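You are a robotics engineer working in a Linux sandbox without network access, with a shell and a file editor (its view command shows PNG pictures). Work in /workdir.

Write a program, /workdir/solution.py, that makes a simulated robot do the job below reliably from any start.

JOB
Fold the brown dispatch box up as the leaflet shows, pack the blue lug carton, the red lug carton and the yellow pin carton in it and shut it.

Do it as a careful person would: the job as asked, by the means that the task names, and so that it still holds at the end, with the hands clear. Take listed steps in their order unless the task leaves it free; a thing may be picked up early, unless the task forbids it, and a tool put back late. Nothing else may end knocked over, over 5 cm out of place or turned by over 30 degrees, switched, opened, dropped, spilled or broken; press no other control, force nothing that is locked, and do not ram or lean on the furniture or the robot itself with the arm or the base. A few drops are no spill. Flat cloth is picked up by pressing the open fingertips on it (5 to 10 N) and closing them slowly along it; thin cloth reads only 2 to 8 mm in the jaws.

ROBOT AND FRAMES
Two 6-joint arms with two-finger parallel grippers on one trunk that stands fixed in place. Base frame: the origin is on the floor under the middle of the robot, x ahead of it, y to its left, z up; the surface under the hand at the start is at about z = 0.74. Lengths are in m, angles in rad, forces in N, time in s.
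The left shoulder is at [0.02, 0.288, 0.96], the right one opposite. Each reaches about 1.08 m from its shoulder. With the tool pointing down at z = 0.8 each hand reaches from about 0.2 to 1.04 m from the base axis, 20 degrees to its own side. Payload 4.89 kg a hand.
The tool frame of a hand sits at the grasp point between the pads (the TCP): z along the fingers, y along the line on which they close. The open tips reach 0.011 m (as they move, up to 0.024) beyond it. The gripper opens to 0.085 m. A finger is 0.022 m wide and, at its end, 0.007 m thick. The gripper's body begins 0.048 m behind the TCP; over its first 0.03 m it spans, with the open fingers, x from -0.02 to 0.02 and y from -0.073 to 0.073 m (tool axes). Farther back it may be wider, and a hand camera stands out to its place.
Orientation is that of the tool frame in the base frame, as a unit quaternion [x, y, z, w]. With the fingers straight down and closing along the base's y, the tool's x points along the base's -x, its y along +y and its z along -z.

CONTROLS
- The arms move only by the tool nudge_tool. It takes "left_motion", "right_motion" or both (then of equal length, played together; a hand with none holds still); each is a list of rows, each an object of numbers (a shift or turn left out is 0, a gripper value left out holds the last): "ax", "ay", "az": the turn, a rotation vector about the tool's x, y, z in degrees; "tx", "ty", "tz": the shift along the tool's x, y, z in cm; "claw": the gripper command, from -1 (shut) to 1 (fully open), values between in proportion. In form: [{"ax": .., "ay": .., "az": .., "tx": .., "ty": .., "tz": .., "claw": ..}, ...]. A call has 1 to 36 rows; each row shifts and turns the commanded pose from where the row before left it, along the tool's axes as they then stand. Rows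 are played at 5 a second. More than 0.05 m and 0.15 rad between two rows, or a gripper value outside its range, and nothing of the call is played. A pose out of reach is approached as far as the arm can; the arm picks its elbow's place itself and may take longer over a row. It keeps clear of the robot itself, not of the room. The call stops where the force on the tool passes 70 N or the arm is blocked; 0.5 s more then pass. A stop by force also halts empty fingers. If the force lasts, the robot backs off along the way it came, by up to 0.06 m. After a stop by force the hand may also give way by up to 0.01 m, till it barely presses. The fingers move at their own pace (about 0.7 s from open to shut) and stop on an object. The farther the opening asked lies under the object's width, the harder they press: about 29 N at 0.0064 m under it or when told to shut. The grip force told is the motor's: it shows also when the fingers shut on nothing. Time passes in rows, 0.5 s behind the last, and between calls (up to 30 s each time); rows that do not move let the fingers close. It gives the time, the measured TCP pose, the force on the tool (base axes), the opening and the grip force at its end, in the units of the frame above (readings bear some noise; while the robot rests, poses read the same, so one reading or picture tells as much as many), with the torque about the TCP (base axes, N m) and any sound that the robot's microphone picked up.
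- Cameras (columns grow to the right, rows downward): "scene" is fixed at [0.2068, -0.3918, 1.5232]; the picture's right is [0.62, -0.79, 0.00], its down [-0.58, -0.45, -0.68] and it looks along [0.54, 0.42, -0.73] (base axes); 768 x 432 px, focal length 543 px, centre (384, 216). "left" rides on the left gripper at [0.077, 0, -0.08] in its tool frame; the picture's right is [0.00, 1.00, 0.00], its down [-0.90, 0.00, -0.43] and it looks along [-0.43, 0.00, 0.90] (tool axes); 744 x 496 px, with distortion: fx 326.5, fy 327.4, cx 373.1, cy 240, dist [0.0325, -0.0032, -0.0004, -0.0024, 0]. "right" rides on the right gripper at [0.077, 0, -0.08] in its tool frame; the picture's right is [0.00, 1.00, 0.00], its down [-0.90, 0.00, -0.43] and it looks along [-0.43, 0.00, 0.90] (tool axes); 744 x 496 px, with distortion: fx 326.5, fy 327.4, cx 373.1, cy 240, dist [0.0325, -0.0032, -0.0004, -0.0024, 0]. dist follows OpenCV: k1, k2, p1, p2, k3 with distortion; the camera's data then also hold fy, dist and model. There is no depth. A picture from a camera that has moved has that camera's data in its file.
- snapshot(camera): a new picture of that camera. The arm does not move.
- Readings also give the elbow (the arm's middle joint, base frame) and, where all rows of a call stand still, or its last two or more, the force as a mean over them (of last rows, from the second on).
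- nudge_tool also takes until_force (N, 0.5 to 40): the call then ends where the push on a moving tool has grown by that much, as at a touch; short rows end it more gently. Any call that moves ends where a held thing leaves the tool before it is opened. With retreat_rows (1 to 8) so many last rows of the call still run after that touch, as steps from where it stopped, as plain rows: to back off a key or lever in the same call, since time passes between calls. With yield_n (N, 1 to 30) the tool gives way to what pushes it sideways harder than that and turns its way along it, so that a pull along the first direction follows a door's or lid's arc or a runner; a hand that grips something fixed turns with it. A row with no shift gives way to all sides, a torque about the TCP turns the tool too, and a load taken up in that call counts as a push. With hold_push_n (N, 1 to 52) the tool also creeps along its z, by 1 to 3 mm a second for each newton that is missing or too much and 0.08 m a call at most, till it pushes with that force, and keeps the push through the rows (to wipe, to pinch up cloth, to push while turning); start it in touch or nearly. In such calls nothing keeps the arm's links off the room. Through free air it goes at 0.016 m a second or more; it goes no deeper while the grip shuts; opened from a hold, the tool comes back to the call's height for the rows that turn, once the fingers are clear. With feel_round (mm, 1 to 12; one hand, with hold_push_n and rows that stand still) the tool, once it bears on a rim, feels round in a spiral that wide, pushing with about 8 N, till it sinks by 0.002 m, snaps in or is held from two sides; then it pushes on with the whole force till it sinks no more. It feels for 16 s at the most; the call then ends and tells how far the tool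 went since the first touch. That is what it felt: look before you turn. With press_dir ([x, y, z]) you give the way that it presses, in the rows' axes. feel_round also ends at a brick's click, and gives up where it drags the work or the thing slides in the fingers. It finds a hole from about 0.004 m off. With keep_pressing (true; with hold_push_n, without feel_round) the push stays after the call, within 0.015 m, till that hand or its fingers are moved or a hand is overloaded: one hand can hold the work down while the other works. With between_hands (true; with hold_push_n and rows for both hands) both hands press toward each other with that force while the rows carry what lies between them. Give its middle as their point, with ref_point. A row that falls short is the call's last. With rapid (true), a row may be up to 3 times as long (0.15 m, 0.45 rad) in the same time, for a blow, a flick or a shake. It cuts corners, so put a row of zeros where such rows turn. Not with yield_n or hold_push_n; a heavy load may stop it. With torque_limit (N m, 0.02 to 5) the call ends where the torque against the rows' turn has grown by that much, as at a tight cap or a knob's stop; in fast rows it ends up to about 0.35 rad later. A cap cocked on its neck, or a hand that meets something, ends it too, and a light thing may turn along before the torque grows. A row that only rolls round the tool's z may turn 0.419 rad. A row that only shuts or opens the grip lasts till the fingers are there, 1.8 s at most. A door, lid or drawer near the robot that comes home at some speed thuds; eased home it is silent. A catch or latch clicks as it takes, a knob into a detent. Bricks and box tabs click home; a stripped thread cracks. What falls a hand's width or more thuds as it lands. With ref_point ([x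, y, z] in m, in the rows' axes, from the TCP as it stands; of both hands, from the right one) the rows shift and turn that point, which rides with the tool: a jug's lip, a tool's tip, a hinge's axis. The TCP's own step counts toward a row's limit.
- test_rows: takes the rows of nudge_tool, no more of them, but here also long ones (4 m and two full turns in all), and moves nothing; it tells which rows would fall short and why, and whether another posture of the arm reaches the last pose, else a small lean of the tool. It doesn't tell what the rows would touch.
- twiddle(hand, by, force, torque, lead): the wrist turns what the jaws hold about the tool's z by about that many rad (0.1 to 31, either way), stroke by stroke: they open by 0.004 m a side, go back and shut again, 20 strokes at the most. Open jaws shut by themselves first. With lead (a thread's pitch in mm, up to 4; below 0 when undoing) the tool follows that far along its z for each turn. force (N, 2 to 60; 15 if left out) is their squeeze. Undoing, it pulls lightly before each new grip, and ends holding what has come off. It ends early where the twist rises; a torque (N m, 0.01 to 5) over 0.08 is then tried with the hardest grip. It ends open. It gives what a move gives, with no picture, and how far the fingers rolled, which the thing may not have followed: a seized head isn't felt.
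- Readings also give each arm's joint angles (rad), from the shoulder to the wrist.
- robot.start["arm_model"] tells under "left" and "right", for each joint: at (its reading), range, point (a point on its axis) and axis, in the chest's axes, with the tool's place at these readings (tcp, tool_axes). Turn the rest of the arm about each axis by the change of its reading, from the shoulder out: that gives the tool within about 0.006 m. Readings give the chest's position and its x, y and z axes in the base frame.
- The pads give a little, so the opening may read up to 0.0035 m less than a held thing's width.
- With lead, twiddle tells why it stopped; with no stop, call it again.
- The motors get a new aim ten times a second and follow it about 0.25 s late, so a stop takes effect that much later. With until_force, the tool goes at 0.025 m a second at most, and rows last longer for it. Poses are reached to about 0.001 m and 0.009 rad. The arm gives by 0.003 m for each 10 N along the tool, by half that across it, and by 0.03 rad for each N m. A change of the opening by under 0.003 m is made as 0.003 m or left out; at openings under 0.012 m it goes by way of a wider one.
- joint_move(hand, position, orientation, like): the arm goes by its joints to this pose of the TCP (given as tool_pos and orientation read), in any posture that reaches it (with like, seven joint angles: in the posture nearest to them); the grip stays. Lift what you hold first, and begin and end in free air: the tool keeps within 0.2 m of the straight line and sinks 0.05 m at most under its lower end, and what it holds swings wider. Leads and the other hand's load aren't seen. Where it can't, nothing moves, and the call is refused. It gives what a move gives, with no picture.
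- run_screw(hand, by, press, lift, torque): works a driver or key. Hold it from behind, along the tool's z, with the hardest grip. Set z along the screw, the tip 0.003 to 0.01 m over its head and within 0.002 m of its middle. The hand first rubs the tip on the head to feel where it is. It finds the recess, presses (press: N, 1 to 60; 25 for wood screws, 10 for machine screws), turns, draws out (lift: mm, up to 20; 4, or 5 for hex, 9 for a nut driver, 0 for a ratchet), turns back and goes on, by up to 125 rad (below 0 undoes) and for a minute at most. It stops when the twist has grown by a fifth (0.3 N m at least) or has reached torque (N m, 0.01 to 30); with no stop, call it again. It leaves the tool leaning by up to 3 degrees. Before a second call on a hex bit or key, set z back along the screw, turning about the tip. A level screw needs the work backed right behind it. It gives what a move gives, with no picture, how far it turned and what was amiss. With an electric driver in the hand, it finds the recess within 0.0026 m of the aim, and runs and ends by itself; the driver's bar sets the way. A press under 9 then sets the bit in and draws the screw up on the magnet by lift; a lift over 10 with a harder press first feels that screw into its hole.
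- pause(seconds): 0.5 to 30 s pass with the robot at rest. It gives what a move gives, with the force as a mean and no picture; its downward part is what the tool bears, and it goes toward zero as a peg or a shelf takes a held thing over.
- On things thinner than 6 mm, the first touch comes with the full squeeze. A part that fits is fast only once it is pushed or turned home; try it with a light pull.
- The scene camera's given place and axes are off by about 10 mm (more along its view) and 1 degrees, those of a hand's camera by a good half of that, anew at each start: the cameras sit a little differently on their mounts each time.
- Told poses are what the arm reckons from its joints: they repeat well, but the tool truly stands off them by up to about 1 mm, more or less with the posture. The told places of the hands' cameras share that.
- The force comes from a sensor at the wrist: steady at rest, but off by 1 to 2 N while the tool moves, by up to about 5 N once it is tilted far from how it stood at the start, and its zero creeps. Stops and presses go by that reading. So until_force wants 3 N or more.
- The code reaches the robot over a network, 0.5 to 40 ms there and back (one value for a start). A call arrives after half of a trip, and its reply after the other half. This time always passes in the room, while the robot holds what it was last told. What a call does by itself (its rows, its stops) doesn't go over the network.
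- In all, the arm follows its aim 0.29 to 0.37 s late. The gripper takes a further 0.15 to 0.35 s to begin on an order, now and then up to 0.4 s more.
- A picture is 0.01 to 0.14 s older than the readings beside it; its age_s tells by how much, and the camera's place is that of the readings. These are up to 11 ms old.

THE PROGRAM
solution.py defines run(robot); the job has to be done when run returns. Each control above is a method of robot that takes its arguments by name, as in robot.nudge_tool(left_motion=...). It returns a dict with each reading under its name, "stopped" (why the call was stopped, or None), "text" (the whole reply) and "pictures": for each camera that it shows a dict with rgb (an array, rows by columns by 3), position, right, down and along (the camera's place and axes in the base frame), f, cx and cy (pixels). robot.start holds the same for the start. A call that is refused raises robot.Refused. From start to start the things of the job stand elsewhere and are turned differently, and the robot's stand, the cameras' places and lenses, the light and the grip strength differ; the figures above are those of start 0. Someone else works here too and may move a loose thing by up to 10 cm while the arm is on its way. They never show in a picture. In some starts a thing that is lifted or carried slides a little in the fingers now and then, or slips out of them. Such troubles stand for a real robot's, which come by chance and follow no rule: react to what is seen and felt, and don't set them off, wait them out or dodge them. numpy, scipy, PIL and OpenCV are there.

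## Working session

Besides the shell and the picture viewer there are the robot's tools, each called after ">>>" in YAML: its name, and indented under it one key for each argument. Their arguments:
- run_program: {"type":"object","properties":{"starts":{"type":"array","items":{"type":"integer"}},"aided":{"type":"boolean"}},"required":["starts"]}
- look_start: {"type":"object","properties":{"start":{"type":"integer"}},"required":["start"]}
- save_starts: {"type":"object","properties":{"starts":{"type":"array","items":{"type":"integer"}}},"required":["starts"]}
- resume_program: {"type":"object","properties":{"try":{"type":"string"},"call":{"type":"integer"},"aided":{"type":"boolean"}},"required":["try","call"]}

Start 0 reads:
t: 0.0
left_tool_pos: [0.5449, 0.1322, 1.0788]
left_orientation: [0.0, 1.0, 0.0, 0.0]
left_force: [0.0, 0.0, 0.0]
left_moment: [0.0, 0.0, 0.0]
left_opening: 0.0853
left_grip_force: 0.0
left_joint angles: [0.295, 0.143, 0.0, 1.581, 1.724, 1.571, 0.297]
left_elbow: [0.116, 0.396, 1.3809]
right_tool_pos: [0.6252, -0.4158, 0.9804]
right_orientation: [0.0, 1.0, 0.001, 0.0]
right_force: [0.0, 0.0, 0.0]
right_moment: [0.0, 0.0, 0.0]
right_opening: 0.0853
right_grip_force: 0.1
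right_joint angles: [-0.232, 0.209, 0.0, 1.763, 1.97, 1.569, -0.232]
right_elbow: [0.1482, -0.4339, 1.376]
chest position: [0.0001, 0.0001, 0.96]
chest axes: [[1.0, -0.0002, 0.0], [0.0002, 1.0, 0.0], [0.0, 0.0, 1.0]]
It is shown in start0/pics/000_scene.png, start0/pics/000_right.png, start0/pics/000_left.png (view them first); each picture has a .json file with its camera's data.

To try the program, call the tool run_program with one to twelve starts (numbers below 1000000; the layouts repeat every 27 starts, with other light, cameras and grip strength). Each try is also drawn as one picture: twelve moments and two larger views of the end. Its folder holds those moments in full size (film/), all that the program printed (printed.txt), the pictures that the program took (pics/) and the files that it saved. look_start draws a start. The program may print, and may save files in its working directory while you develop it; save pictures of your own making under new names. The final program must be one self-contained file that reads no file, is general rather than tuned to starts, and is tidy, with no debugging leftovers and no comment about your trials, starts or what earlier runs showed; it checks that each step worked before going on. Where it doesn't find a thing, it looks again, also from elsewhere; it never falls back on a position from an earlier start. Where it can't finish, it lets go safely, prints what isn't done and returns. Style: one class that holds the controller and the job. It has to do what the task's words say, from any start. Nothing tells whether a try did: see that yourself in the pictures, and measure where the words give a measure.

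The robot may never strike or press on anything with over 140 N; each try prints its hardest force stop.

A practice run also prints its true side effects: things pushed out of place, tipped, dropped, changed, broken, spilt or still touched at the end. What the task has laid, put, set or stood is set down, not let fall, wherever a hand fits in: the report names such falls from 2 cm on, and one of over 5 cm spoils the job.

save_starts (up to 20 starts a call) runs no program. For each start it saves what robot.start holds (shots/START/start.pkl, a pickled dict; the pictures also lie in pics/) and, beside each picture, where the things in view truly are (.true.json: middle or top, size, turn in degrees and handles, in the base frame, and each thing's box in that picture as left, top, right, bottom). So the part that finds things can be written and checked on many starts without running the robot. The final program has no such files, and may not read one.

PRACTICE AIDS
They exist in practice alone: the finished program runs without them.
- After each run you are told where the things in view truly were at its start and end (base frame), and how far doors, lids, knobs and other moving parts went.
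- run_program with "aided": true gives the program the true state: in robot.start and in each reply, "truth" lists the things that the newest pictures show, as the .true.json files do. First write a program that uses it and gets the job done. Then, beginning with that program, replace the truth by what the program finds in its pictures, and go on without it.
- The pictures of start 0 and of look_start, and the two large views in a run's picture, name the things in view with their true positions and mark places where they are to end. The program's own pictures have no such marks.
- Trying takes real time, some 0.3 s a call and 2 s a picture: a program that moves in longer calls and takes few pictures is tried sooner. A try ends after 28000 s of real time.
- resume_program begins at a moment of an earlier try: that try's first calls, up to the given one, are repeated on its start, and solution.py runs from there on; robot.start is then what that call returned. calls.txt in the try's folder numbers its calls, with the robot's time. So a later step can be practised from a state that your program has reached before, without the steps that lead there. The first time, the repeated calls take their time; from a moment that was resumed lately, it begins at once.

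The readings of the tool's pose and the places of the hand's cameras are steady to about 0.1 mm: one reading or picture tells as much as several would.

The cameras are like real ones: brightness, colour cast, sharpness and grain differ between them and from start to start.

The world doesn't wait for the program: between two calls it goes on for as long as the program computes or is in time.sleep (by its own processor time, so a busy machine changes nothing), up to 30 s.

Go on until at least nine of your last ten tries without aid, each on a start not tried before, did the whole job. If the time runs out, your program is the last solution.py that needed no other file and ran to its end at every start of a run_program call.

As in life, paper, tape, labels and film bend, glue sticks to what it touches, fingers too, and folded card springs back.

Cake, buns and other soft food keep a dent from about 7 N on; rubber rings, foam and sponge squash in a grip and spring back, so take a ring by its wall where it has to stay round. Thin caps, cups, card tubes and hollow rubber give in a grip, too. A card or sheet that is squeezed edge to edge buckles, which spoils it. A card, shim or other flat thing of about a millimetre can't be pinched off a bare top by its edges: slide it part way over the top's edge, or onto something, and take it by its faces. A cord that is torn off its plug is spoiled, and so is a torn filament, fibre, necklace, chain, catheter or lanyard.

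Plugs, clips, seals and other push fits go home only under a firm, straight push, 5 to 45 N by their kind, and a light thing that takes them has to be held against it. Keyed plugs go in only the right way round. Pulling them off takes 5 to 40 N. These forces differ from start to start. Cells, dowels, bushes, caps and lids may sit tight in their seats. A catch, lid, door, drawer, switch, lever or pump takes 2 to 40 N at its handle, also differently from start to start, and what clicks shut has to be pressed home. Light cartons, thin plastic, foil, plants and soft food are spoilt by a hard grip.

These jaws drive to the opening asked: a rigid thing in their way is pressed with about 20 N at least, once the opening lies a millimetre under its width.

```bash
cd /workdir; ls -laR . | head -50; cat start0/pics/*.json; nproc; free -g; python3 -V
```

```text
.:
total 16
drwxr-xr-x  4 agent agent 4096 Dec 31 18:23 .
drwxr-xr-x 22 root  root  4096 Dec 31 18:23 ..
drwxr-xr-x  2 agent agent 4096 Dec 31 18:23 pics
drwxr-xr-x  3 agent agent 4096 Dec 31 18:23 start0

./pics:
total 8
drwxr-xr-x 2 agent agent 4096 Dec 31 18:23 .
drwxr-xr-x 4 agent agent 4096 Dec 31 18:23 ..

./start0:
total 12
drwxr-xr-x 3 agent agent 4096 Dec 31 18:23 .
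drwxr-xr-x 4 agent agent 4096 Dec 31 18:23 ..
drwxr-xr-x 2 agent agent 4096 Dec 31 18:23 pics

./start0/pics:
total 1416
drwxr-xr-x 2 agent agent   4096 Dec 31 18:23 .
drwxr-xr-x 3 agent agent   4096 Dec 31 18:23 ..
-rw-r--r-- 1 agent agent    277 Jan  1  1970 000_left.json
-rw-r--r-- 1 agent agent 533339 Jan  1  1970 000_left.png
-rw-r--r-- 1 agent agent    274 Jan  1  1970 000_right.json
-rw-r--r-- 1 agent agent 416873 Jan  1  1970 000_right.png
-rw-r--r-- 1 agent agent    199 Jan  1  1970 000_scene.json
-rw-r--r-- 1 agent agent 471721 Jan  1  1970 000_scene.png
{"position": [0.4675, 0.1323, 1.1586], "right": [0.0017, 1.0, -0.0016], "down": [0.9028, -0.0008, 0.4302], "along": [0.4302, -0.0021, -0.9028], "f": 326.5, "cx": 373.1, "cy": 240.0, "fy": 327.4, "dist": [0.0325, -0.0032, -0.0004, -0.0024, 0], "model": "radial", "age_s": 0.054}{"position": [0.5485, -0.4163, 1.0615], "right": [0.0023, 1.0, -0.0], "down": [0.9027, -0.0021, 0.4301], "along": [0.4301, -0.001, -0.9027], "f": 326.5, "cx": 373.1, "cy": 240.0, "fy": 327.4, "dist": [0.0325, -0.0032, -0.0004, -0.0024, 0], "model": "radial", "age_s": 0.036}{"position": [0.2068, -0.3918, 1.5232], "right": [0.6158, -0.7879, 0.0], "down": [-0.5778, -0.4515, -0.6799], "along": [0.5357, 0.4187, -0.7333], "f": 543.4, "cx": 384.0, "cy": 216.0, "age_s": 0.046}2
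               total        used        free      shared  buff/cache   available
Mem:               3           0           3           0           0           3
Swap:              0           0           0
Python 3.13.15
```

View /workdir/start0/pics/000_scene.png

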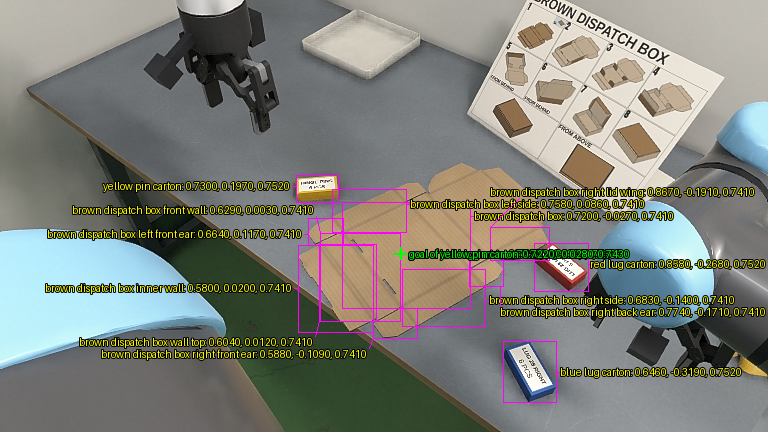

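View /workdir/start0/pics/000_right.png

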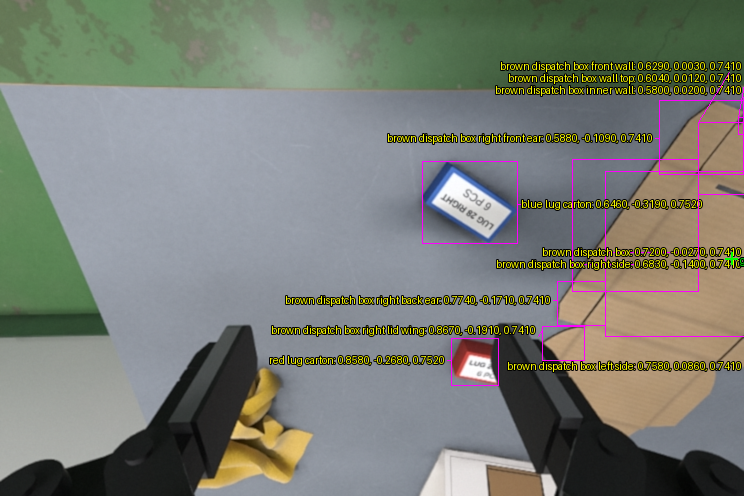

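View /workdir/start0/pics/000_left.png

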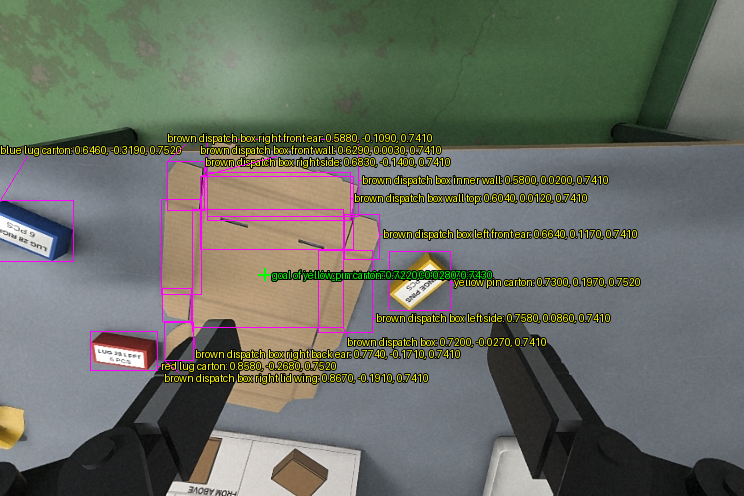

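>>> save_starts:
  starts: [0,1,2,3,4,5,6,7,8,9,10,11,12,13]

```text
shots/0: start.pkl, pics/000_scene.true.json, pics/000_right.true.json, pics/000_left.true.json
shots/1: start.pkl, pics/000_scene.true.json, pics/000_right.true.json, pics/000_left.true.json
shots/2: start.pkl, pics/000_scene.true.json, pics/000_right.true.json, pics/000_left.true.json
shots/3: start.pkl, pics/000_scene.true.json, pics/000_right.true.json, pics/000_left.true.json
shots/4: start.pkl, pics/000_scene.true.json, pics/000_right.true.json, pics/000_left.true.json
shots/5: start.pkl, pics/000_scene.true.json, pics/000_right.true.json, pics/000_left.true.json
shots/6: start.pkl, pics/000_scene.true.json, pics/000_right.true.json, pics/000_left.true.json
shots/7: start.pkl, pics/000_scene.true.json, pics/000_right.true.json, pics/000_left.true.json
shots/8: start.pkl, pics/000_scene.true.json, pics/000_right.true.json, pics/000_left.true.json
shots/9: start.pkl, pics/000_scene.true.json, pics/000_right.true.json, pics/000_left.true.json
shots/10: start.pkl, pics/000_scene.true.json, pics/000_right.true.json, pics/000_left.true.json
shots/11: start.pkl, pics/000_scene.true.json, pics/000_right.true.json, pics/000_left.true.json
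shots/12: start.pkl, pics/000_scene.true.json, pics/000_right.true.json, pics/000_left.true.json
shots/13: start.pkl, pics/000_scene.true.json, pics/000_right.true.json, pics/000_left.true.json
```

```bash
cd /workdir; ls -R shots/0; for c in scene left right; do python3 -c "
import json
d=json.load(open('shots/0/pics/000_$c.true.json'))
for x in (d if isinstance(d,list) else d.items()): print(x)
"; done; python3 -c "
import pickle
d=pickle.load(open('shots/0/start.pkl','rb'))
for k,v in d.items():
    if k!='pictures': print(k, v)
print({k:{a:b for a,b in v.items() if a!='rgb'} for k,v in d['pictures'].items()})
"; pip list 2>/dev/null
```

```text
shots/0:
pics
start.pkl

shots/0/pics:
000_left.json
000_left.png
000_left.true.json
000_right.json
000_right.png
000_right.true.json
000_scene.json
000_scene.png
000_scene.true.json
('time_s', 0.0)
('things', [{'name': 'brown dispatch box', 'centre': [0.72, -0.027, 0.741], 'size': [0.193, 0.148, 0.003], 'yaw': -108.0, 'tilt': 0, 'foot_top_z': [0.74, 0.743], 'box': [342, 202, 470, 308]}, {'name': 'blue lug carton', 'centre': [0.646, -0.319, 0.752], 'size': [0.042, 0.08, 0.024], 'yaw': 148.0, 'tilt': 0, 'foot_top_z': [0.74, 0.764], 'box': [503, 341, 556, 402]}, {'name': 'brown dispatch box inside', 'top': [0.722, -0.028, 0.743], 'size': [0.166, 0.111], 'yaw': -108.0}, {'name': 'red lug carton', 'centre': [0.858, -0.268, 0.752], 'size': [0.042, 0.08, 0.024], 'yaw': -14.0, 'tilt': 0, 'foot_top_z': [0.74, 0.764], 'box': [534, 243, 588, 291]}, {'name': 'yellow pin carton', 'centre': [0.73, 0.197, 0.752], 'size': [0.042, 0.08, 0.024], 'yaw': -134.0, 'tilt': 0, 'foot_top_z': [0.74, 0.764], 'box': [296, 175, 338, 202]}, {'name': 'brown dispatch box inner wall', 'centre': [0.58, 0.02, 0.741], 'handles': [[0.566, 0.024, 0.741]], 'moves':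 'turns', 'axis': [0.32, 0.95, 0.0], 'pivot': [0.601, 0.013, 0.741], 'now': 0.0, 'shut_open': [90.0, 0.0], 'box': [298, 245, 373, 332]}, {'name': 'brown dispatch box left front ear', 'centre': [0.664, 0.117, 0.741], 'handles': [[0.64, 0.115, 0.741]], 'moves': 'turns', 'axis': [0.32, 0.95, 0.0], 'pivot': [0.691, 0.109, 0.741], 'now': -0.0, 'shut_open': [90.0, 0.0], 'box': [308, 218, 343, 245]}, {'name': 'brown dispatch box wall top', 'centre': [0.604, 0.012, 0.741], 'moves': 'turns', 'axis': [0.32, 0.95, 0.0], 'pivot': [0.607, 0.01, 0.741], 'now': -0.0, 'shut_open': [90.0, 0.0], 'box': [319, 244, 376, 321]}, {'name': 'brown dispatch box right side', 'centre': [0.683, -0.14, 0.741], 'moves': 'turns', 'axis': [-0.95, 0.32, 0.0], 'pivot': [0.69, -0.119, 0.741], 'now': 0.0, 'shut_open': [90.0, 0.0], 'box': [402, 269, 485, 326]}, {'name': 'brown dispatch box front wall', 'centre': [0.629, 0.003, 0.741], 'moves': 'turns', 'axis': [0.32, 0.95, 0.0], 'pivot': [0.65, -0.004, 0.741], 'now': -0.0, 'shut_open': [90.0, 0.0], 'box': [320, 233, 400, 321]}, {'name': 'brown dispatch box right back ear', 'centre': [0.774, -0.171, 0.741], 'handles': [[0.793, -0.173, 0.741]], 'moves': 'turns', 'axis': [-0.32, -0.95, 0.0], 'pivot': [0.749, -0.163, 0.741], 'now': 0.0, 'shut_open': [90.0, 0.0], 'box': [469, 258, 503, 286]}, {'name': 'brown dispatch box right front ear', 'centre': [0.588, -0.109, 0.741], 'handles': [[0.569, -0.098, 0.741]], 'moves': 'turns', 'axis': [0.32, 0.95, 0.0], 'pivot': [0.615, -0.118, 0.741], 'now': -0.0, 'shut_open': [90.0, 0.0], 'box': [373, 308, 417, 338]}, {'name': 'brown dispatch box left side', 'centre': [0.758, 0.086, 0.741], 'moves': 'turns', 'axis': [0.95, -0.32, 0.0], 'pivot': [0.751, 0.064, 0.741], 'now': 0.0, 'shut_open': [90.0, 0.0], 'box': [332, 189, 406, 232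]}, {'name': 'brown dispatch box right lid wing', 'centre': [0.867, -0.191, 0.741], 'handles': [[0.873, -0.206, 0.741]], 'moves': 'turns', 'axis': [-0.95, 0.32, 0.0], 'pivot': [0.87, -0.174, 0.741], 'now': 0.0, 'shut_open': [90.0, 0.0], 'box': [490, 227, 549, 260]}])
('time_s', 0.0)
('things', [{'name': 'brown dispatch box', 'centre': [0.72, -0.027, 0.741], 'size': [0.193, 0.148, 0.003], 'yaw': -108.0, 'tilt': 0, 'foot_top_z': [0.74, 0.743], 'box': [192, 209, 343, 327]}, {'name': 'blue lug carton', 'centre': [0.646, -0.319, 0.752], 'size': [0.042, 0.08, 0.024], 'yaw': 148.0, 'tilt': 0, 'foot_top_z': [0.74, 0.764], 'box': [-18, 200, 73, 261]}, {'name': 'brown dispatch box inside', 'top': [0.722, -0.028, 0.743], 'size': [0.166, 0.111], 'yaw': -108.0}, {'name': 'red lug carton', 'centre': [0.858, -0.268, 0.752], 'size': [0.042, 0.08, 0.024], 'yaw': -14.0, 'tilt': 0, 'foot_top_z': [0.74, 0.764], 'box': [90, 331, 157, 370]}, {'name': 'yellow pin carton', 'centre': [0.73, 0.197, 0.752], 'size': [0.042, 0.08, 0.024], 'yaw': -134.0, 'tilt': 0, 'foot_top_z': [0.74, 0.764], 'box': [389, 251, 450, 310]}, {'name': 'brown dispatch box inner wall', 'centre': [0.58, 0.02, 0.741], 'handles': [[0.566, 0.024, 0.741]], 'moves': 'turns', 'axis': [0.32, 0.95, 0.0], 'pivot': [0.601, 0.013, 0.741], 'now': 0.0, 'shut_open': [90.0, 0.0], 'box': [207, 139, 358, 216]}, {'name': 'brown dispatch box left front ear', 'centre': [0.664, 0.117, 0.741], 'handles': [[0.64, 0.115, 0.741]], 'moves': 'turns', 'axis': [0.32, 0.95, 0.0], 'pivot': [0.691, 0.109, 0.741], 'now': -0.0, 'shut_open': [90.0, 0.0], 'box': [344, 214, 379, 259]}, {'name': 'brown dispatch box wall top', 'centre': [0.604, 0.012, 0.741], 'moves': 'turns', 'axis': [0.32, 0.95, 0.0], 'pivot': [0.607, 0.01, 0.741], 'now': -0.0, 'shut_open': [90.0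, 0.0], 'box': [207, 172, 350, 220]}, {'name': 'brown dispatch box right side', 'centre': [0.683, -0.14, 0.741], 'moves': 'turns', 'axis': [-0.95, 0.32, 0.0], 'pivot': [0.69, -0.119, 0.741], 'now': 0.0, 'shut_open': [90.0, 0.0], 'box': [161, 199, 201, 294]}, {'name': 'brown dispatch box front wall', 'centre': [0.629, 0.003, 0.741], 'moves': 'turns', 'axis': [0.32, 0.95, 0.0], 'pivot': [0.65, -0.004, 0.741], 'now': -0.0, 'shut_open': [90.0, 0.0], 'box': [200, 176, 353, 249]}, {'name': 'brown dispatch box right back ear', 'centre': [0.774, -0.171, 0.741], 'handles': [[0.793, -0.173, 0.741]], 'moves': 'turns', 'axis': [-0.32, -0.95, 0.0], 'pivot': [0.749, -0.163, 0.741], 'now': 0.0, 'shut_open': [90.0, 0.0], 'box': [162, 288, 191, 321]}, {'name': 'brown dispatch box right front ear', 'centre': [0.588, -0.109, 0.741], 'handles': [[0.569, -0.098, 0.741]], 'moves': 'turns', 'axis': [0.32, 0.95, 0.0], 'pivot': [0.615, -0.118, 0.741], 'now': -0.0, 'shut_open': [90.0, 0.0], 'box': [167, 161, 204, 210]}, {'name': 'brown dispatch box left side', 'centre': [0.758, 0.086, 0.741], 'moves': 'turns', 'axis': [0.95, -0.32, 0.0], 'pivot': [0.751, 0.064, 0.741], 'now': 0.0, 'shut_open': [90.0, 0.0], 'box': [318, 250, 372, 332]}, {'name': 'brown dispatch box right lid wing', 'centre': [0.867, -0.191, 0.741], 'handles': [[0.873, -0.206, 0.741]], 'moves': 'turns', 'axis': [-0.95, 0.32, 0.0], 'pivot': [0.87, -0.174, 0.741], 'now': 0.0, 'shut_open': [90.0, 0.0], 'box': [164, 322, 193, 360]}])
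('time_s', 0.0)
('things', [{'name': 'brown dispatch box', 'centre': [0.72, -0.027, 0.741], 'size': [0.193, 0.148, 0.003], 'yaw': -108.0, 'tilt': 0, 'foot_top_z': [0.74, 0.743], 'box': [605, 171, 761, 336]}, {'name': 'blue lug carton', 'centre': [0.646, -0.319, 0.752], 'size': [0.042, 0.08, 0.024], 'yaw': 148.0, 'tilt': 0, 'foot_top_z': [0.74, 0.764], 'box': [422, 161, 517, 243]}, {'name': 'brown dispatch box inside', 'top': [0.722, -0.028, 0.743], 'size': [0.166, 0.111], 'yaw': -108.0}, {'name': 'red lug carton', 'centre': [0.858, -0.268, 0.752], 'size': [0.042, 0.08, 0.024], 'yaw': -14.0, 'tilt': 0, 'foot_top_z': [0.74, 0.764], 'box': [451, 338, 498, 385]}, {'name': 'yellow pin carton', 'centre': [0.73, 0.197, 0.752], 'size': [0.042, 0.08, 0.024], 'yaw': -134.0, 'tilt': 0, 'foot_top_z': [0.74, 0.764]}, {'name': 'brown dispatch box inner wall', 'centre': [0.58, 0.02, 0.741], 'handles': [[0.566, 0.024, 0.741]], 'moves': 'turns', 'axis': [0.32, 0.95, 0.0], 'pivot': [0.601, 0.013, 0.741], 'now': 0.0, 'shut_open': [90.0, 0.0], 'box': [743, 97, 762, 125]}, {'name': 'brown dispatch box left front ear', 'centre': [0.664, 0.117, 0.741], 'handles': [[0.64, 0.115, 0.741]], 'moves': 'turns', 'axis': [0.32, 0.95, 0.0], 'pivot': [0.691, 0.109, 0.741], 'now': -0.0, 'shut_open': [90.0, 0.0]}, {'name': 'brown dispatch box wall top', 'centre': [0.604, 0.012, 0.741], 'moves': 'turns', 'axis': [0.32, 0.95, 0.0], 'pivot': [0.607, 0.01, 0.741], 'now': -0.0, 'shut_open': [90.0, 0.0], 'box': [738, 117, 762, 134]}, {'name': 'brown dispatch box right side', 'centre': [0.683, -0.14, 0.741], 'moves': 'turns', 'axis': [-0.95, 0.32, 0.0], 'pivot': [0.69, -0.119, 0.741], 'now': 0.0, 'shut_open': [90.0, 0.0], 'box': [572, 159, 698, 291]}, {'name': 'brown dispatch box front wall', 'centre': [0.629, 0.003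, 0.741], 'moves': 'turns', 'axis': [0.32, 0.95, 0.0], 'pivot': [0.65, -0.004, 0.741], 'now': -0.0, 'shut_open': [90.0, 0.0], 'box': [698, 122, 761, 194]}, {'name': 'brown dispatch box right back ear', 'centre': [0.774, -0.171, 0.741], 'handles': [[0.793, -0.173, 0.741]], 'moves': 'turns', 'axis': [-0.32, -0.95, 0.0], 'pivot': [0.749, -0.163, 0.741], 'now': 0.0, 'shut_open': [90.0, 0.0], 'box': [557, 281, 605, 325]}, {'name': 'brown dispatch box right front ear', 'centre': [0.588, -0.109, 0.741], 'handles': [[0.569, -0.098, 0.741]], 'moves': 'turns', 'axis': [0.32, 0.95, 0.0], 'pivot': [0.615, -0.118, 0.741], 'now': -0.0, 'shut_open': [90.0, 0.0], 'box': [659, 100, 743, 174]}, {'name': 'brown dispatch box left side', 'centre': [0.758, 0.086, 0.741], 'moves': 'turns', 'axis': [0.95, -0.32, 0.0], 'pivot': [0.751, 0.064, 0.741], 'now': 0.0, 'shut_open': [90.0, 0.0], 'box': [746, 319, 761, 338]}, {'name': 'brown dispatch box right lid wing', 'centre': [0.867, -0.191, 0.741], 'handles': [[0.873, -0.206, 0.741]], 'moves': 'turns', 'axis': [-0.95, 0.32, 0.0], 'pivot': [0.87, -0.174, 0.741], 'now': 0.0, 'shut_open': [90.0, 0.0], 'box': [542, 326, 584, 360]}])
stopped None
text t: 0.0
left_tool_pos: [0.5449, 0.1322, 1.0788]
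left_orientation: [0.0, 1.0, 0.0, 0.0]
left_force: [0.0, 0.0, 0.0]
left_moment: [0.0, 0.0, 0.0]
left_opening: 0.0853
left_grip_force: 0.0
left_joint angles: [0.295, 0.143, 0.0, 1.581, 1.724, 1.571, 0.297]
left_elbow: [0.116, 0.396, 1.3809]
right_tool_pos: [0.6252, -0.4158, 0.9804]
right_orientation: [0.0, 1.0, 0.001, 0.0]
right_force: [0.0, 0.0, 0.0]
right_moment: [0.0, 0.0, 0.0]
right_opening: 0.0853
right_grip_force: 0.1
right_joint angles: [-0.232, 0.209, 0.0, 1.763, 1.97, 1.569, -0.232]
right_elbow: [0.1482, -0.4339, 1.376]
chest position: [0.0001, 0.0001, 0.96]
chest axes: [[1.0, -0.0002, 0.0], [0.0002, 1.0, 0.0], [0.0, 0.0, 1.0]]
t 0.0
left_tool_pos [0.5449, 0.1322, 1.0788]
left_orientation [0.0, 1.0, 0.0, 0.0]
left_force [0.0, 0.0, 0.0]
left_moment [0.0, 0.0, 0.0]
left_opening 0.0853
left_grip_force 0.0
left_joint angles [0.295, 0.143, 0.0, 1.581, 1.724, 1.571, 0.297]
left_elbow [0.116, 0.396, 1.3809]
right_tool_pos [0.6252, -0.4158, 0.9804]
right_orientation [0.0, 1.0, 0.001, 0.0]
right_force [0.0, 0.0, 0.0]
right_moment [0.0, 0.0, 0.0]
right_opening 0.0853
right_grip_force 0.1
right_joint angles [-0.232, 0.209, 0.0, 1.763, 1.97, 1.569, -0.232]
right_elbow [0.1482, -0.4339, 1.376]
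chest position [0.0001, 0.0001, 0.96]
chest axes [[1.0, -0.0002, 0.0], [0.0002, 1.0, 0.0], [0.0, 0.0, 1.0]]
arm_model {'left': {'at': [0.29531, 0.14259, 0.0, 1.58197, 1.72404, 1.57027, 0.29618], 'range': [[-2.96706, 2.96706], [-1.65806, 1.95477], [0.0, 0.0], [0.03491, 2.86234], [-1.15192, 4.76475], [-2.96706, 2.96706], [-3.05433, 3.05433]], 'point': [[0.06, 0.42, 0.0], [0.0198, 0.288, 0.0], [0.0198, 0.288, 0.0], [0.1157, 0.3957, 0.4207], [0.4864, 0.283, 0.3606], [0.4494, 0.1615, 0.3606], [0.545, 0.1324, 0.2606]], 'axis': [[0.0, 0.0, -1.0], [0.291, 0.9567, 0.0], [0.0, 0.0, 0.0], [0.291, 0.9567, 0.0], [-0.291, -0.9567, 0.0], [0.9567, -0.291, -0.0006], [0.0007, 0.0002, 1.0]], 'slides': [False, False, False, False, False, False, False], 'tcp': [0.5449, 0.1323, 0.1185], 'tool_axes': [[-1.0, -0.0009, 0.0007], [-0.0009, 1.0, -0.0002], [-0.0007, -0.0002, -1.0]]}, 'right': {'at': [-0.2323, 0.20961, 0.0, 1.76208, 1.97065, 1.56975, -0.23248], 'range': [[-2.96706, 2.96706], [-1.65806, 1.95477], [0.0, 0.0], [0.03491, 2.86234], [-1.15192, 4.76475], [-2.96706, 2.96706], [-3.05433, 3.05433]], 'point': [[0.06, -0.42, 0.0], [0.0918, -0.2857, 0.0], [0.0918, -0.2857, 0.0], [0.1477, -0.4335, 0.4157], [0.4989, -0.5166, 0.2627], [0.5281, -0.393, 0.2627], [0.6254, -0.4159, 0.1626]], 'axis': [[0.0, 0.0, 1.0], [0.2302, 0.9732, 0.0], [0.0, 0.0, 0.0], [0.2302, 0.9732, 0.0], [-0.2302, -0.9732, 0.0], [-0.9732, 0.2302, 0.001], [-0.0008, 0.0013, -1.0]], 'slides': [False, False, False, False, False, False, False], 'tcp': [0.6253, -0.4157, 0.0205], 'tool_axes': [[-1.0, -0.0003, 0.0008], [-0.0003, 1.0, 0.0013], [-0.0008, 0.0013, -1.0]]}}
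{'scene': {'position': array([ 0.2068, -0.3918,  1.5232]), 'right': array([ 0.6158, -0.7879,  0.    ]), 'down': array([-0.5778, -0.4515, -0.6799]), 'along': array([ 0.5357,  0.4187, -0.7333]), 'f': 543.4, 'cx': 384.0, 'cy': 216.0, 'age_s': 0.046}, 'right': {'position': array([ 0.5485, -0.4163,  1.0615]), 'right': array([ 0.0023,  1.    , -0.    ]), 'down': array([ 0.9027, -0.0021,  0.4301]), 'along': array([ 0.4301, -0.001 , -0.9027]), 'f': 326.5, 'cx': 373.1, 'cy': 240.0, 'fy': 327.4, 'dist': array([ 0.0325, -0.0032, -0.0004, -0.0024,  0.    ]), 'model': 'radial', 'age_s': 0.036}, 'left': {'position': array([0.4675, 0.1323, 1.1586]), 'right': array([ 0.0017,  1.    , -0.0016]), 'down': array([ 9.028e-01, -8.000e-04,  4.302e-01]), 'along': array([ 0.4302, -0.0021, -0.9028]), 'f': 326.5, 'cx': 373.1, 'cy': 240.0, 'fy': 327.4, 'dist': array([ 0.0325, -0.0032, -0.0004, -0.0024,  0.    ]), 'model': 'radial', 'age_s': 0.054}}
```

>>> save_starts:
  starts: [14,15,16,17,18,19,20,21,22,23,24,25,26]

```text
shots/14: start.pkl, pics/000_scene.true.json, pics/000_right.true.json, pics/000_left.true.json
shots/15: start.pkl, pics/000_scene.true.json, pics/000_right.true.json, pics/000_left.true.json
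shots/16: start.pkl, pics/000_scene.true.json, pics/000_right.true.json, pics/000_left.true.json
shots/17: start.pkl, pics/000_scene.true.json, pics/000_right.true.json, pics/000_left.true.json
shots/18: start.pkl, pics/000_scene.true.json, pics/000_right.true.json, pics/000_left.true.json
shots/19: start.pkl, pics/000_scene.true.json, pics/000_right.true.json, pics/000_left.true.json
shots/20: start.pkl, pics/000_scene.true.json, pics/000_right.true.json, pics/000_left.true.json
shots/21: start.pkl, pics/000_scene.true.json, pics/000_right.true.json, pics/000_left.true.json
shots/22: start.pkl, pics/000_scene.true.json, pics/000_right.true.json, pics/000_left.true.json
shots/23: start.pkl, pics/000_scene.true.json, pics/000_right.true.json, pics/000_left.true.json
shots/24: start.pkl, pics/000_scene.true.json, pics/000_right.true.json, pics/000_left.true.json
shots/25: start.pkl, pics/000_scene.true.json, pics/000_right.true.json, pics/000_left.true.json
shots/26: start.pkl, pics/000_scene.true.json, pics/000_right.true.json, pics/000_left.true.json
```

```bash
cd /workdir; mkdir -p v; cat > mont.py <<'E'
import sys, cv2, numpy as np
def mont(ims, cols, scale=1.0):
    h=max(i.shape[0] for i in ims); w=max(i.shape[1] for i in ims)
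    rows=(len(ims)+cols-1)//cols
    out=np.zeros((rows*h,cols*w,3),np.uint8)
    for k,i in enumerate(ims):
        r,c=divmod(k,cols); out[r*h:r*h+i.shape[0],c*w:c*w+i.shape[1]]=i
    if scale!=1: out=cv2.resize(out,None,fx=scale,fy=scale,interpolation=cv2.INTER_AREA if scale<1 else cv2.INTER_CUBIC)
    return out
if __name__=='__main__':
    out,cols,scale=sys.argv[1],int(sys.argv[2]),float(sys.argv[3])
    ims=[]
    for f in sys.argv[4:]:
        i=cv2.imread(f); cv2.putText(i,f[-28:],(5,18),0,0.6,(0,255,255),2); ims.append(i)
    cv2.imwrite(out,mont(ims,cols,scale))
E
python3 mont.py v/a.png 3 0.8 $(for i in 0 1 2 3 4 5 6 7 8 9 10 11; do echo shots/$i/pics/000_scene.png; done)
python3 - <<'E'
import json,pickle
for s in range(27):
    T={}
    for c in ('scene','left','right'):
        for t in json.load(open(f'shots/{s}/pics/000_{c}.true.json'))['things']: T[t['name']]=t
    b=T['brown dispatch box']
    d=pickle.load(open(f'shots/{s}/start.pkl','rb'))
    print(s,b['centre'],b['size'],b['yaw'],[ (n[:3],T[n]['centre'][:2],T[n]['yaw']) for n in T if 'carton' in n], T['red lug carton']['size'] if 'red lug carton' in T else None, d['left_tool_pos'],d['right_tool_pos'])
    print('   ',[n for n in T if 'carton' not in n and 'dispatch' not in n])
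E
```

```text
0 [0.72, -0.027, 0.741] [0.193, 0.148, 0.003] -108.0 [('blu', [0.646, -0.319], 148.0), ('red', [0.858, -0.268], -14.0), ('yel', [0.73, 0.197], -134.0)] [0.042, 0.08, 0.024] [0.5449, 0.1322, 1.0788] [0.6252, -0.4158, 0.9804]
    []
1 [0.725, -0.069, 0.741] [0.193, 0.148, 0.003] -74.0 [('blu', [0.577, -0.289], 155.0), ('red', [0.778, -0.288], 99.0), ('yel', [0.742, 0.158], 79.0)] [0.042, 0.08, 0.024] [0.6645, 0.1637, 0.9876] [0.6825, -0.3358, 1.0438]
    []
2 [0.68, 0.066, 0.741] [0.193, 0.148, 0.003] -102.0 [('blu', [0.622, -0.148], 125.0), ('red', [0.804, -0.178], 1.0), ('yel', [0.645, 0.343], -70.0)] [0.042, 0.08, 0.024] [0.5697, 0.3119, 1.048] [0.5195, -0.2095, 1.0639]
    []
3 [0.712, -0.073, 0.741] [0.193, 0.148, 0.003] -90.0 [('blu', [0.682, -0.273], 37.0), ('red', [0.811, -0.304], 52.0), ('yel', [0.78, 0.176], -3.0)] [0.042, 0.08, 0.024] [0.583, 0.1874, 1.078] [0.6408, -0.3507, 1.0429]
    []
4 [0.668, -0.035, 0.741] [0.193, 0.148, 0.003] -82.0 [('blu', [0.599, -0.239], 111.0), ('red', [0.758, -0.25], -122.0), ('yel', [0.716, 0.2], 45.0)] [0.042, 0.08, 0.024] [0.6626, 0.2418, 0.9737] [0.5402, -0.2491, 1.0025]
    []
5 [0.649, -0.052, 0.741] [0.193, 0.148, 0.003] -95.0 [('blu', [0.533, -0.279], 167.0), ('red', [0.667, -0.264], -144.0), ('yel', [0.598, 0.191], -114.0)] [0.042, 0.08, 0.024] [0.6003, 0.174, 0.9958] [0.5328, -0.3005, 1.0515]
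    []
6 [0.727, 0.025, 0.741] [0.193, 0.148, 0.003] -117.0 [('blu', [0.638, -0.224], 92.0), ('red', [0.75, -0.213], -98.0), ('yel', [0.668, 0.282], 39.0)] [0.042, 0.08, 0.024] [0.5677, 0.2493, 1.0813] [0.664, -0.2743, 1.0045]
    []
7 [0.663, -0.129, 0.741] [0.193, 0.148, 0.003] -67.0 [('blu', [0.53, -0.324], 166.0), ('red', [0.736, -0.36], 46.0), ('yel', [0.647, 0.107], -139.0)] [0.042, 0.08, 0.024] [0.5486, 0.1149, 1.0161] [0.5238, -0.3397, 0.979]
    []
8 [0.65, -0.023, 0.741] [0.193, 0.148, 0.003] -99.0 [('blu', [0.608, -0.232], -145.0), ('red', [0.729, -0.243], 49.0), ('yel', [0.679, 0.216], 59.0)] [0.042, 0.08, 0.024] [0.6349, 0.2522, 1.0206] [0.5678, -0.2643, 1.0045]
    []
9 [0.74, 0.019, 0.741] [0.193, 0.148, 0.003] -61.0 [('blu', [0.59, -0.27], 71.0), ('red', [0.757, -0.265], -25.0), ('yel', [0.688, 0.198], 129.0)] [0.042, 0.08, 0.024] [0.5256, 0.1942, 0.9936] [0.5625, -0.2723, 0.994]
    []
10 [0.732, 0.013, 0.741] [0.193, 0.148, 0.003] -75.0 [('blu', [0.753, -0.189], -100.0), ('red', [0.909, -0.132], 166.0), ('yel', [0.807, 0.341], -91.0)] [0.042, 0.08, 0.024] [0.6336, 0.2522, 1.0566] [0.6865, -0.297, 0.995]
    []
11 [0.734, -0.119, 0.741] [0.193, 0.148, 0.003] -95.0 [('blu', [0.631, -0.334], -30.0), ('red', [0.814, -0.353], 86.0), ('yel', [0.708, 0.099], -107.0)] [0.042, 0.08, 0.024] [0.6116, 0.1633, 1.0364] [0.6257, -0.5076, 1.0511]
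    []
12 [0.716, -0.06, 0.741] [0.193, 0.148, 0.003] -109.0 [('blu', [0.666, -0.285], -84.0), ('red', [0.792, -0.266], -125.0), ('yel', [0.748, 0.173], -173.0)] [0.042, 0.08, 0.024] [0.6352, 0.138, 1.0577] [0.6703, -0.3164, 0.9867]
    []
13 [0.701, -0.025, 0.741] [0.193, 0.148, 0.003] -72.0 [('blu', [0.617, -0.23], 170.0), ('red', [0.741, -0.245], 170.0), ('yel', [0.724, 0.219], -70.0)] [0.042, 0.08, 0.024] [0.57, 0.2418, 1.0392] [0.601, -0.35, 1.0182]
    []
14 [0.729, -0.062, 0.741] [0.193, 0.148, 0.003] -107.0 [('blu', [0.657, -0.319], -108.0), ('red', [0.756, -0.277], -27.0), ('yel', [0.738, 0.175], 104.0)] [0.042, 0.08, 0.024] [0.6425, 0.238, 1.0598] [0.6753, -0.3446, 1.0452]
    []
15 [0.676, -0.015, 0.741] [0.193, 0.148, 0.003] -58.0 [('blu', [0.532, -0.217], 118.0), ('red', [0.725, -0.209], -53.0), ('yel', [0.619, 0.287], 22.0)] [0.042, 0.08, 0.024] [0.5273, 0.1907, 1.0776] [0.71, -0.3621, 0.9784]
    ['yellow cloth']
16 [0.608, -0.165, 0.741] [0.193, 0.148, 0.003] -103.0 [('blu', [0.531, -0.339], 47.0), ('red', [0.692, -0.371], 157.0), ('yel', [0.615, 0.099], -106.0)] [0.042, 0.08, 0.024] [0.56, 0.0203, 1.0349] [0.5682, -0.4793, 0.995]
    []
17 [0.726, -0.161, 0.741] [0.193, 0.148, 0.003] -73.0 [('blu', [0.724, -0.358], 174.0), ('red', [0.901, -0.386], -145.0), ('yel', [0.796, 0.116], -114.0)] [0.042, 0.08, 0.024] [0.5528, 0.0899, 1.0004] [0.527, -0.4313, 0.9975]
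    []
18 [0.748, 0.022, 0.741] [0.193, 0.148, 0.003] -98.0 [('blu', [0.645, -0.195], 22.0), ('red', [0.76, -0.198], -145.0), ('yel', [0.688, 0.261], 33.0)] [0.042, 0.08, 0.024] [0.5763, 0.2773, 0.9912] [0.5245, -0.1968, 1.0759]
    []
19 [0.737, -0.081, 0.741] [0.193, 0.148, 0.003] -76.0 [('blu', [0.654, -0.303], -103.0), ('red', [0.791, -0.337], 34.0), ('yel', [0.727, 0.188], -169.0)] [0.042, 0.08, 0.024] [0.5534, 0.0864, 1.0319] [0.6182, -0.4469, 1.0387]
    []
20 [0.575, -0.178, 0.741] [0.193, 0.148, 0.003] -94.0 [('blu', [0.574, -0.388], 43.0), ('red', [0.687, -0.363], -51.0), ('yel', [0.652, 0.124], -89.0)] [0.042, 0.08, 0.024] [0.5527, 0.0927, 0.9857] [0.4933, -0.5023, 0.9879]
    []
21 [0.689, -0.096, 0.741] [0.193, 0.148, 0.003] -80.0 [('blu', [0.673, -0.304], -78.0), ('red', [0.81, -0.314], -5.0), ('yel', [0.729, 0.148], -52.0)] [0.042, 0.08, 0.024] [0.5966, 0.0819, 1.0462] [0.4816, -0.376, 1.0083]
    []
22 [0.625, 0.046, 0.741] [0.193, 0.148, 0.003] -95.0 [('blu', [0.547, -0.19], -56.0), ('red', [0.75, -0.186], -67.0), ('yel', [0.666, 0.271], 117.0)] [0.042, 0.08, 0.024] [0.5951, 0.2345, 1.0287] [0.7148, -0.3073, 0.9858]
    ['yellow cloth']
23 [0.732, -0.11, 0.741] [0.193, 0.148, 0.003] -66.0 [('blu', [0.571, -0.307], 161.0), ('red', [0.731, -0.314], 29.0), ('yel', [0.711, 0.165], 98.0)] [0.042, 0.08, 0.024] [0.5963, 0.1903, 1.0387] [0.5816, -0.3384, 1.0812]
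    []
24 [0.635, 0.052, 0.741] [0.193, 0.148, 0.003] -66.0 [('blu', [0.597, -0.159], 97.0), ('red', [0.774, -0.143], 24.0), ('yel', [0.75, 0.336], -47.0)] [0.042, 0.08, 0.024] [0.5685, 0.2083, 1.036] [0.5981, -0.1886, 1.0396]
    []
25 [0.728, -0.129, 0.741] [0.193, 0.148, 0.003] -72.0 [('blu', [0.642, -0.324], 98.0), ('red', [0.818, -0.335], -56.0), ('yel', [0.739, 0.097], -13.0)] [0.042, 0.08, 0.024] [0.6858, 0.1794, 1.0072] [0.6612, -0.454, 1.0586]
    []
26 [0.595, -0.051, 0.741] [0.193, 0.148, 0.003] -74.0 [('blu', [0.563, -0.274], -105.0), ('red', [0.666, -0.33], 33.0), ('yel', [0.636, 0.196], -54.0)] [0.042, 0.08, 0.024] [0.5918, 0.1398, 0.9916] [0.6354, -0.3164, 1.0208]
    []
```

View /workdir/v/a.png

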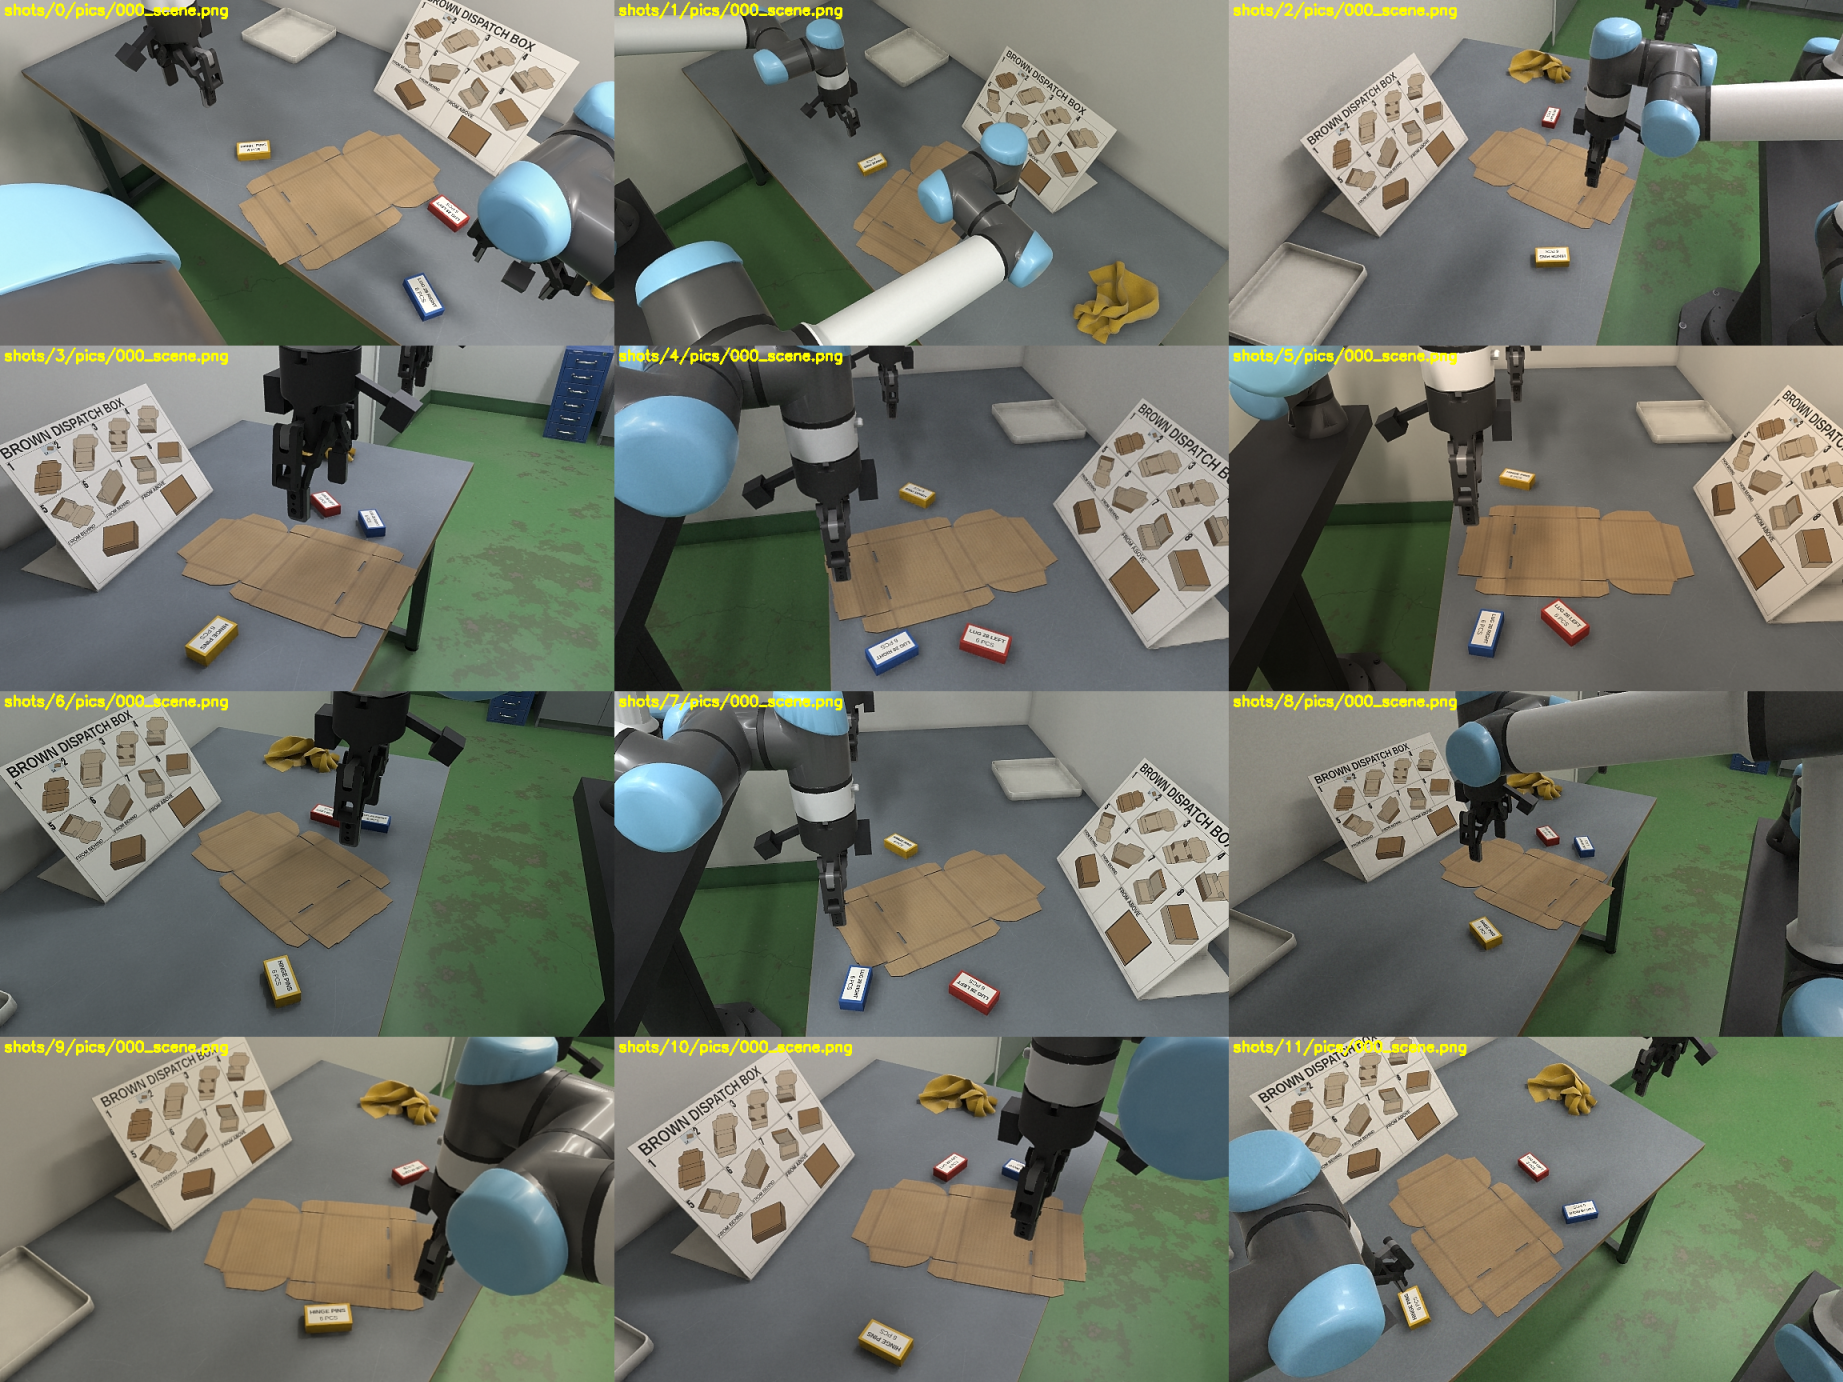

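```bash
cd /workdir; cat > solution.py <<'E'
import numpy as np, cv2
from scipy.spatial.transform import Rotation as Rot

def frame(z, y):
    z=np.array(z,float); z/=np.linalg.norm(z)
    y=np.array(y,float); y-=z*(y@z); y/=np.linalg.norm(y)
    return np.column_stack([np.cross(y,z),y,z])

class C:
    def __init__(s, robot):
        s.r=robot; s.last=robot.start
    def pose(s,h):
        return np.array(s.last[h+'_tool_pos']), Rot.from_quat(s.last[h+'_orientation']).as_matrix()
    def go(s,h,p,R):
        p0,R0=s.pose(h)
        p=np.array(p,float)
        rv=Rot.from_matrix(R0.T@R).as_rotvec()
        n=int(max(1,np.ceil(np.linalg.norm(p-p0)/0.03),np.ceil(np.linalg.norm(rv)/0.12)))
        rows=[];Rc=R0
        for i in range(n):
            d=Rc.T@(p-p0)/n*100; a=np.degrees(rv/n)
            rows.append(dict(tx=d[0],ty=d[1],tz=d[2],ax=a[0],ay=a[1],az=a[2]))
            Rc=Rc@Rot.from_rotvec(rv/n).as_matrix()
        s.last=s.r.nudge_tool(**{h+'_motion':rows})
        print(s.last['text']); print(s.last['pictures'].keys())
        print('err',s.pose(h)[0]-p)

def run(robot):
    c=C(robot)
    b=[t for t in robot.start['truth']['things'] if t['name']=='brown dispatch box'][0] if isinstance(robot.start['truth'],dict) else None
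    print(robot.start['truth'])
    c.go('right',[0.6,-0.45,1.1],frame([0,0,-1],[0,1,0]))
    # camera axis straight down
    Rd=frame([-0.43,0,-0.9],[0,1,0])
    for p in ([0.76,-0.073,0.95],[0.66,-0.073,0.85],[0.80,-0.073,0.85],[0.94,-0.073,0.85]):
        c.go('left',p,Rd); robot.snapshot(camera='left')
    for p in ([0.95,-0.073,0.97],[1.0,-0.073,0.97],[1.02,0.0,0.97],[1.02,-0.15,0.97]):
        c.go('left',p,frame([0.5,0,-0.86],[0,1,0])); robot.snapshot(camera='left')
    robot.snapshot(camera='scene')
E
```

```text
(no output)
```

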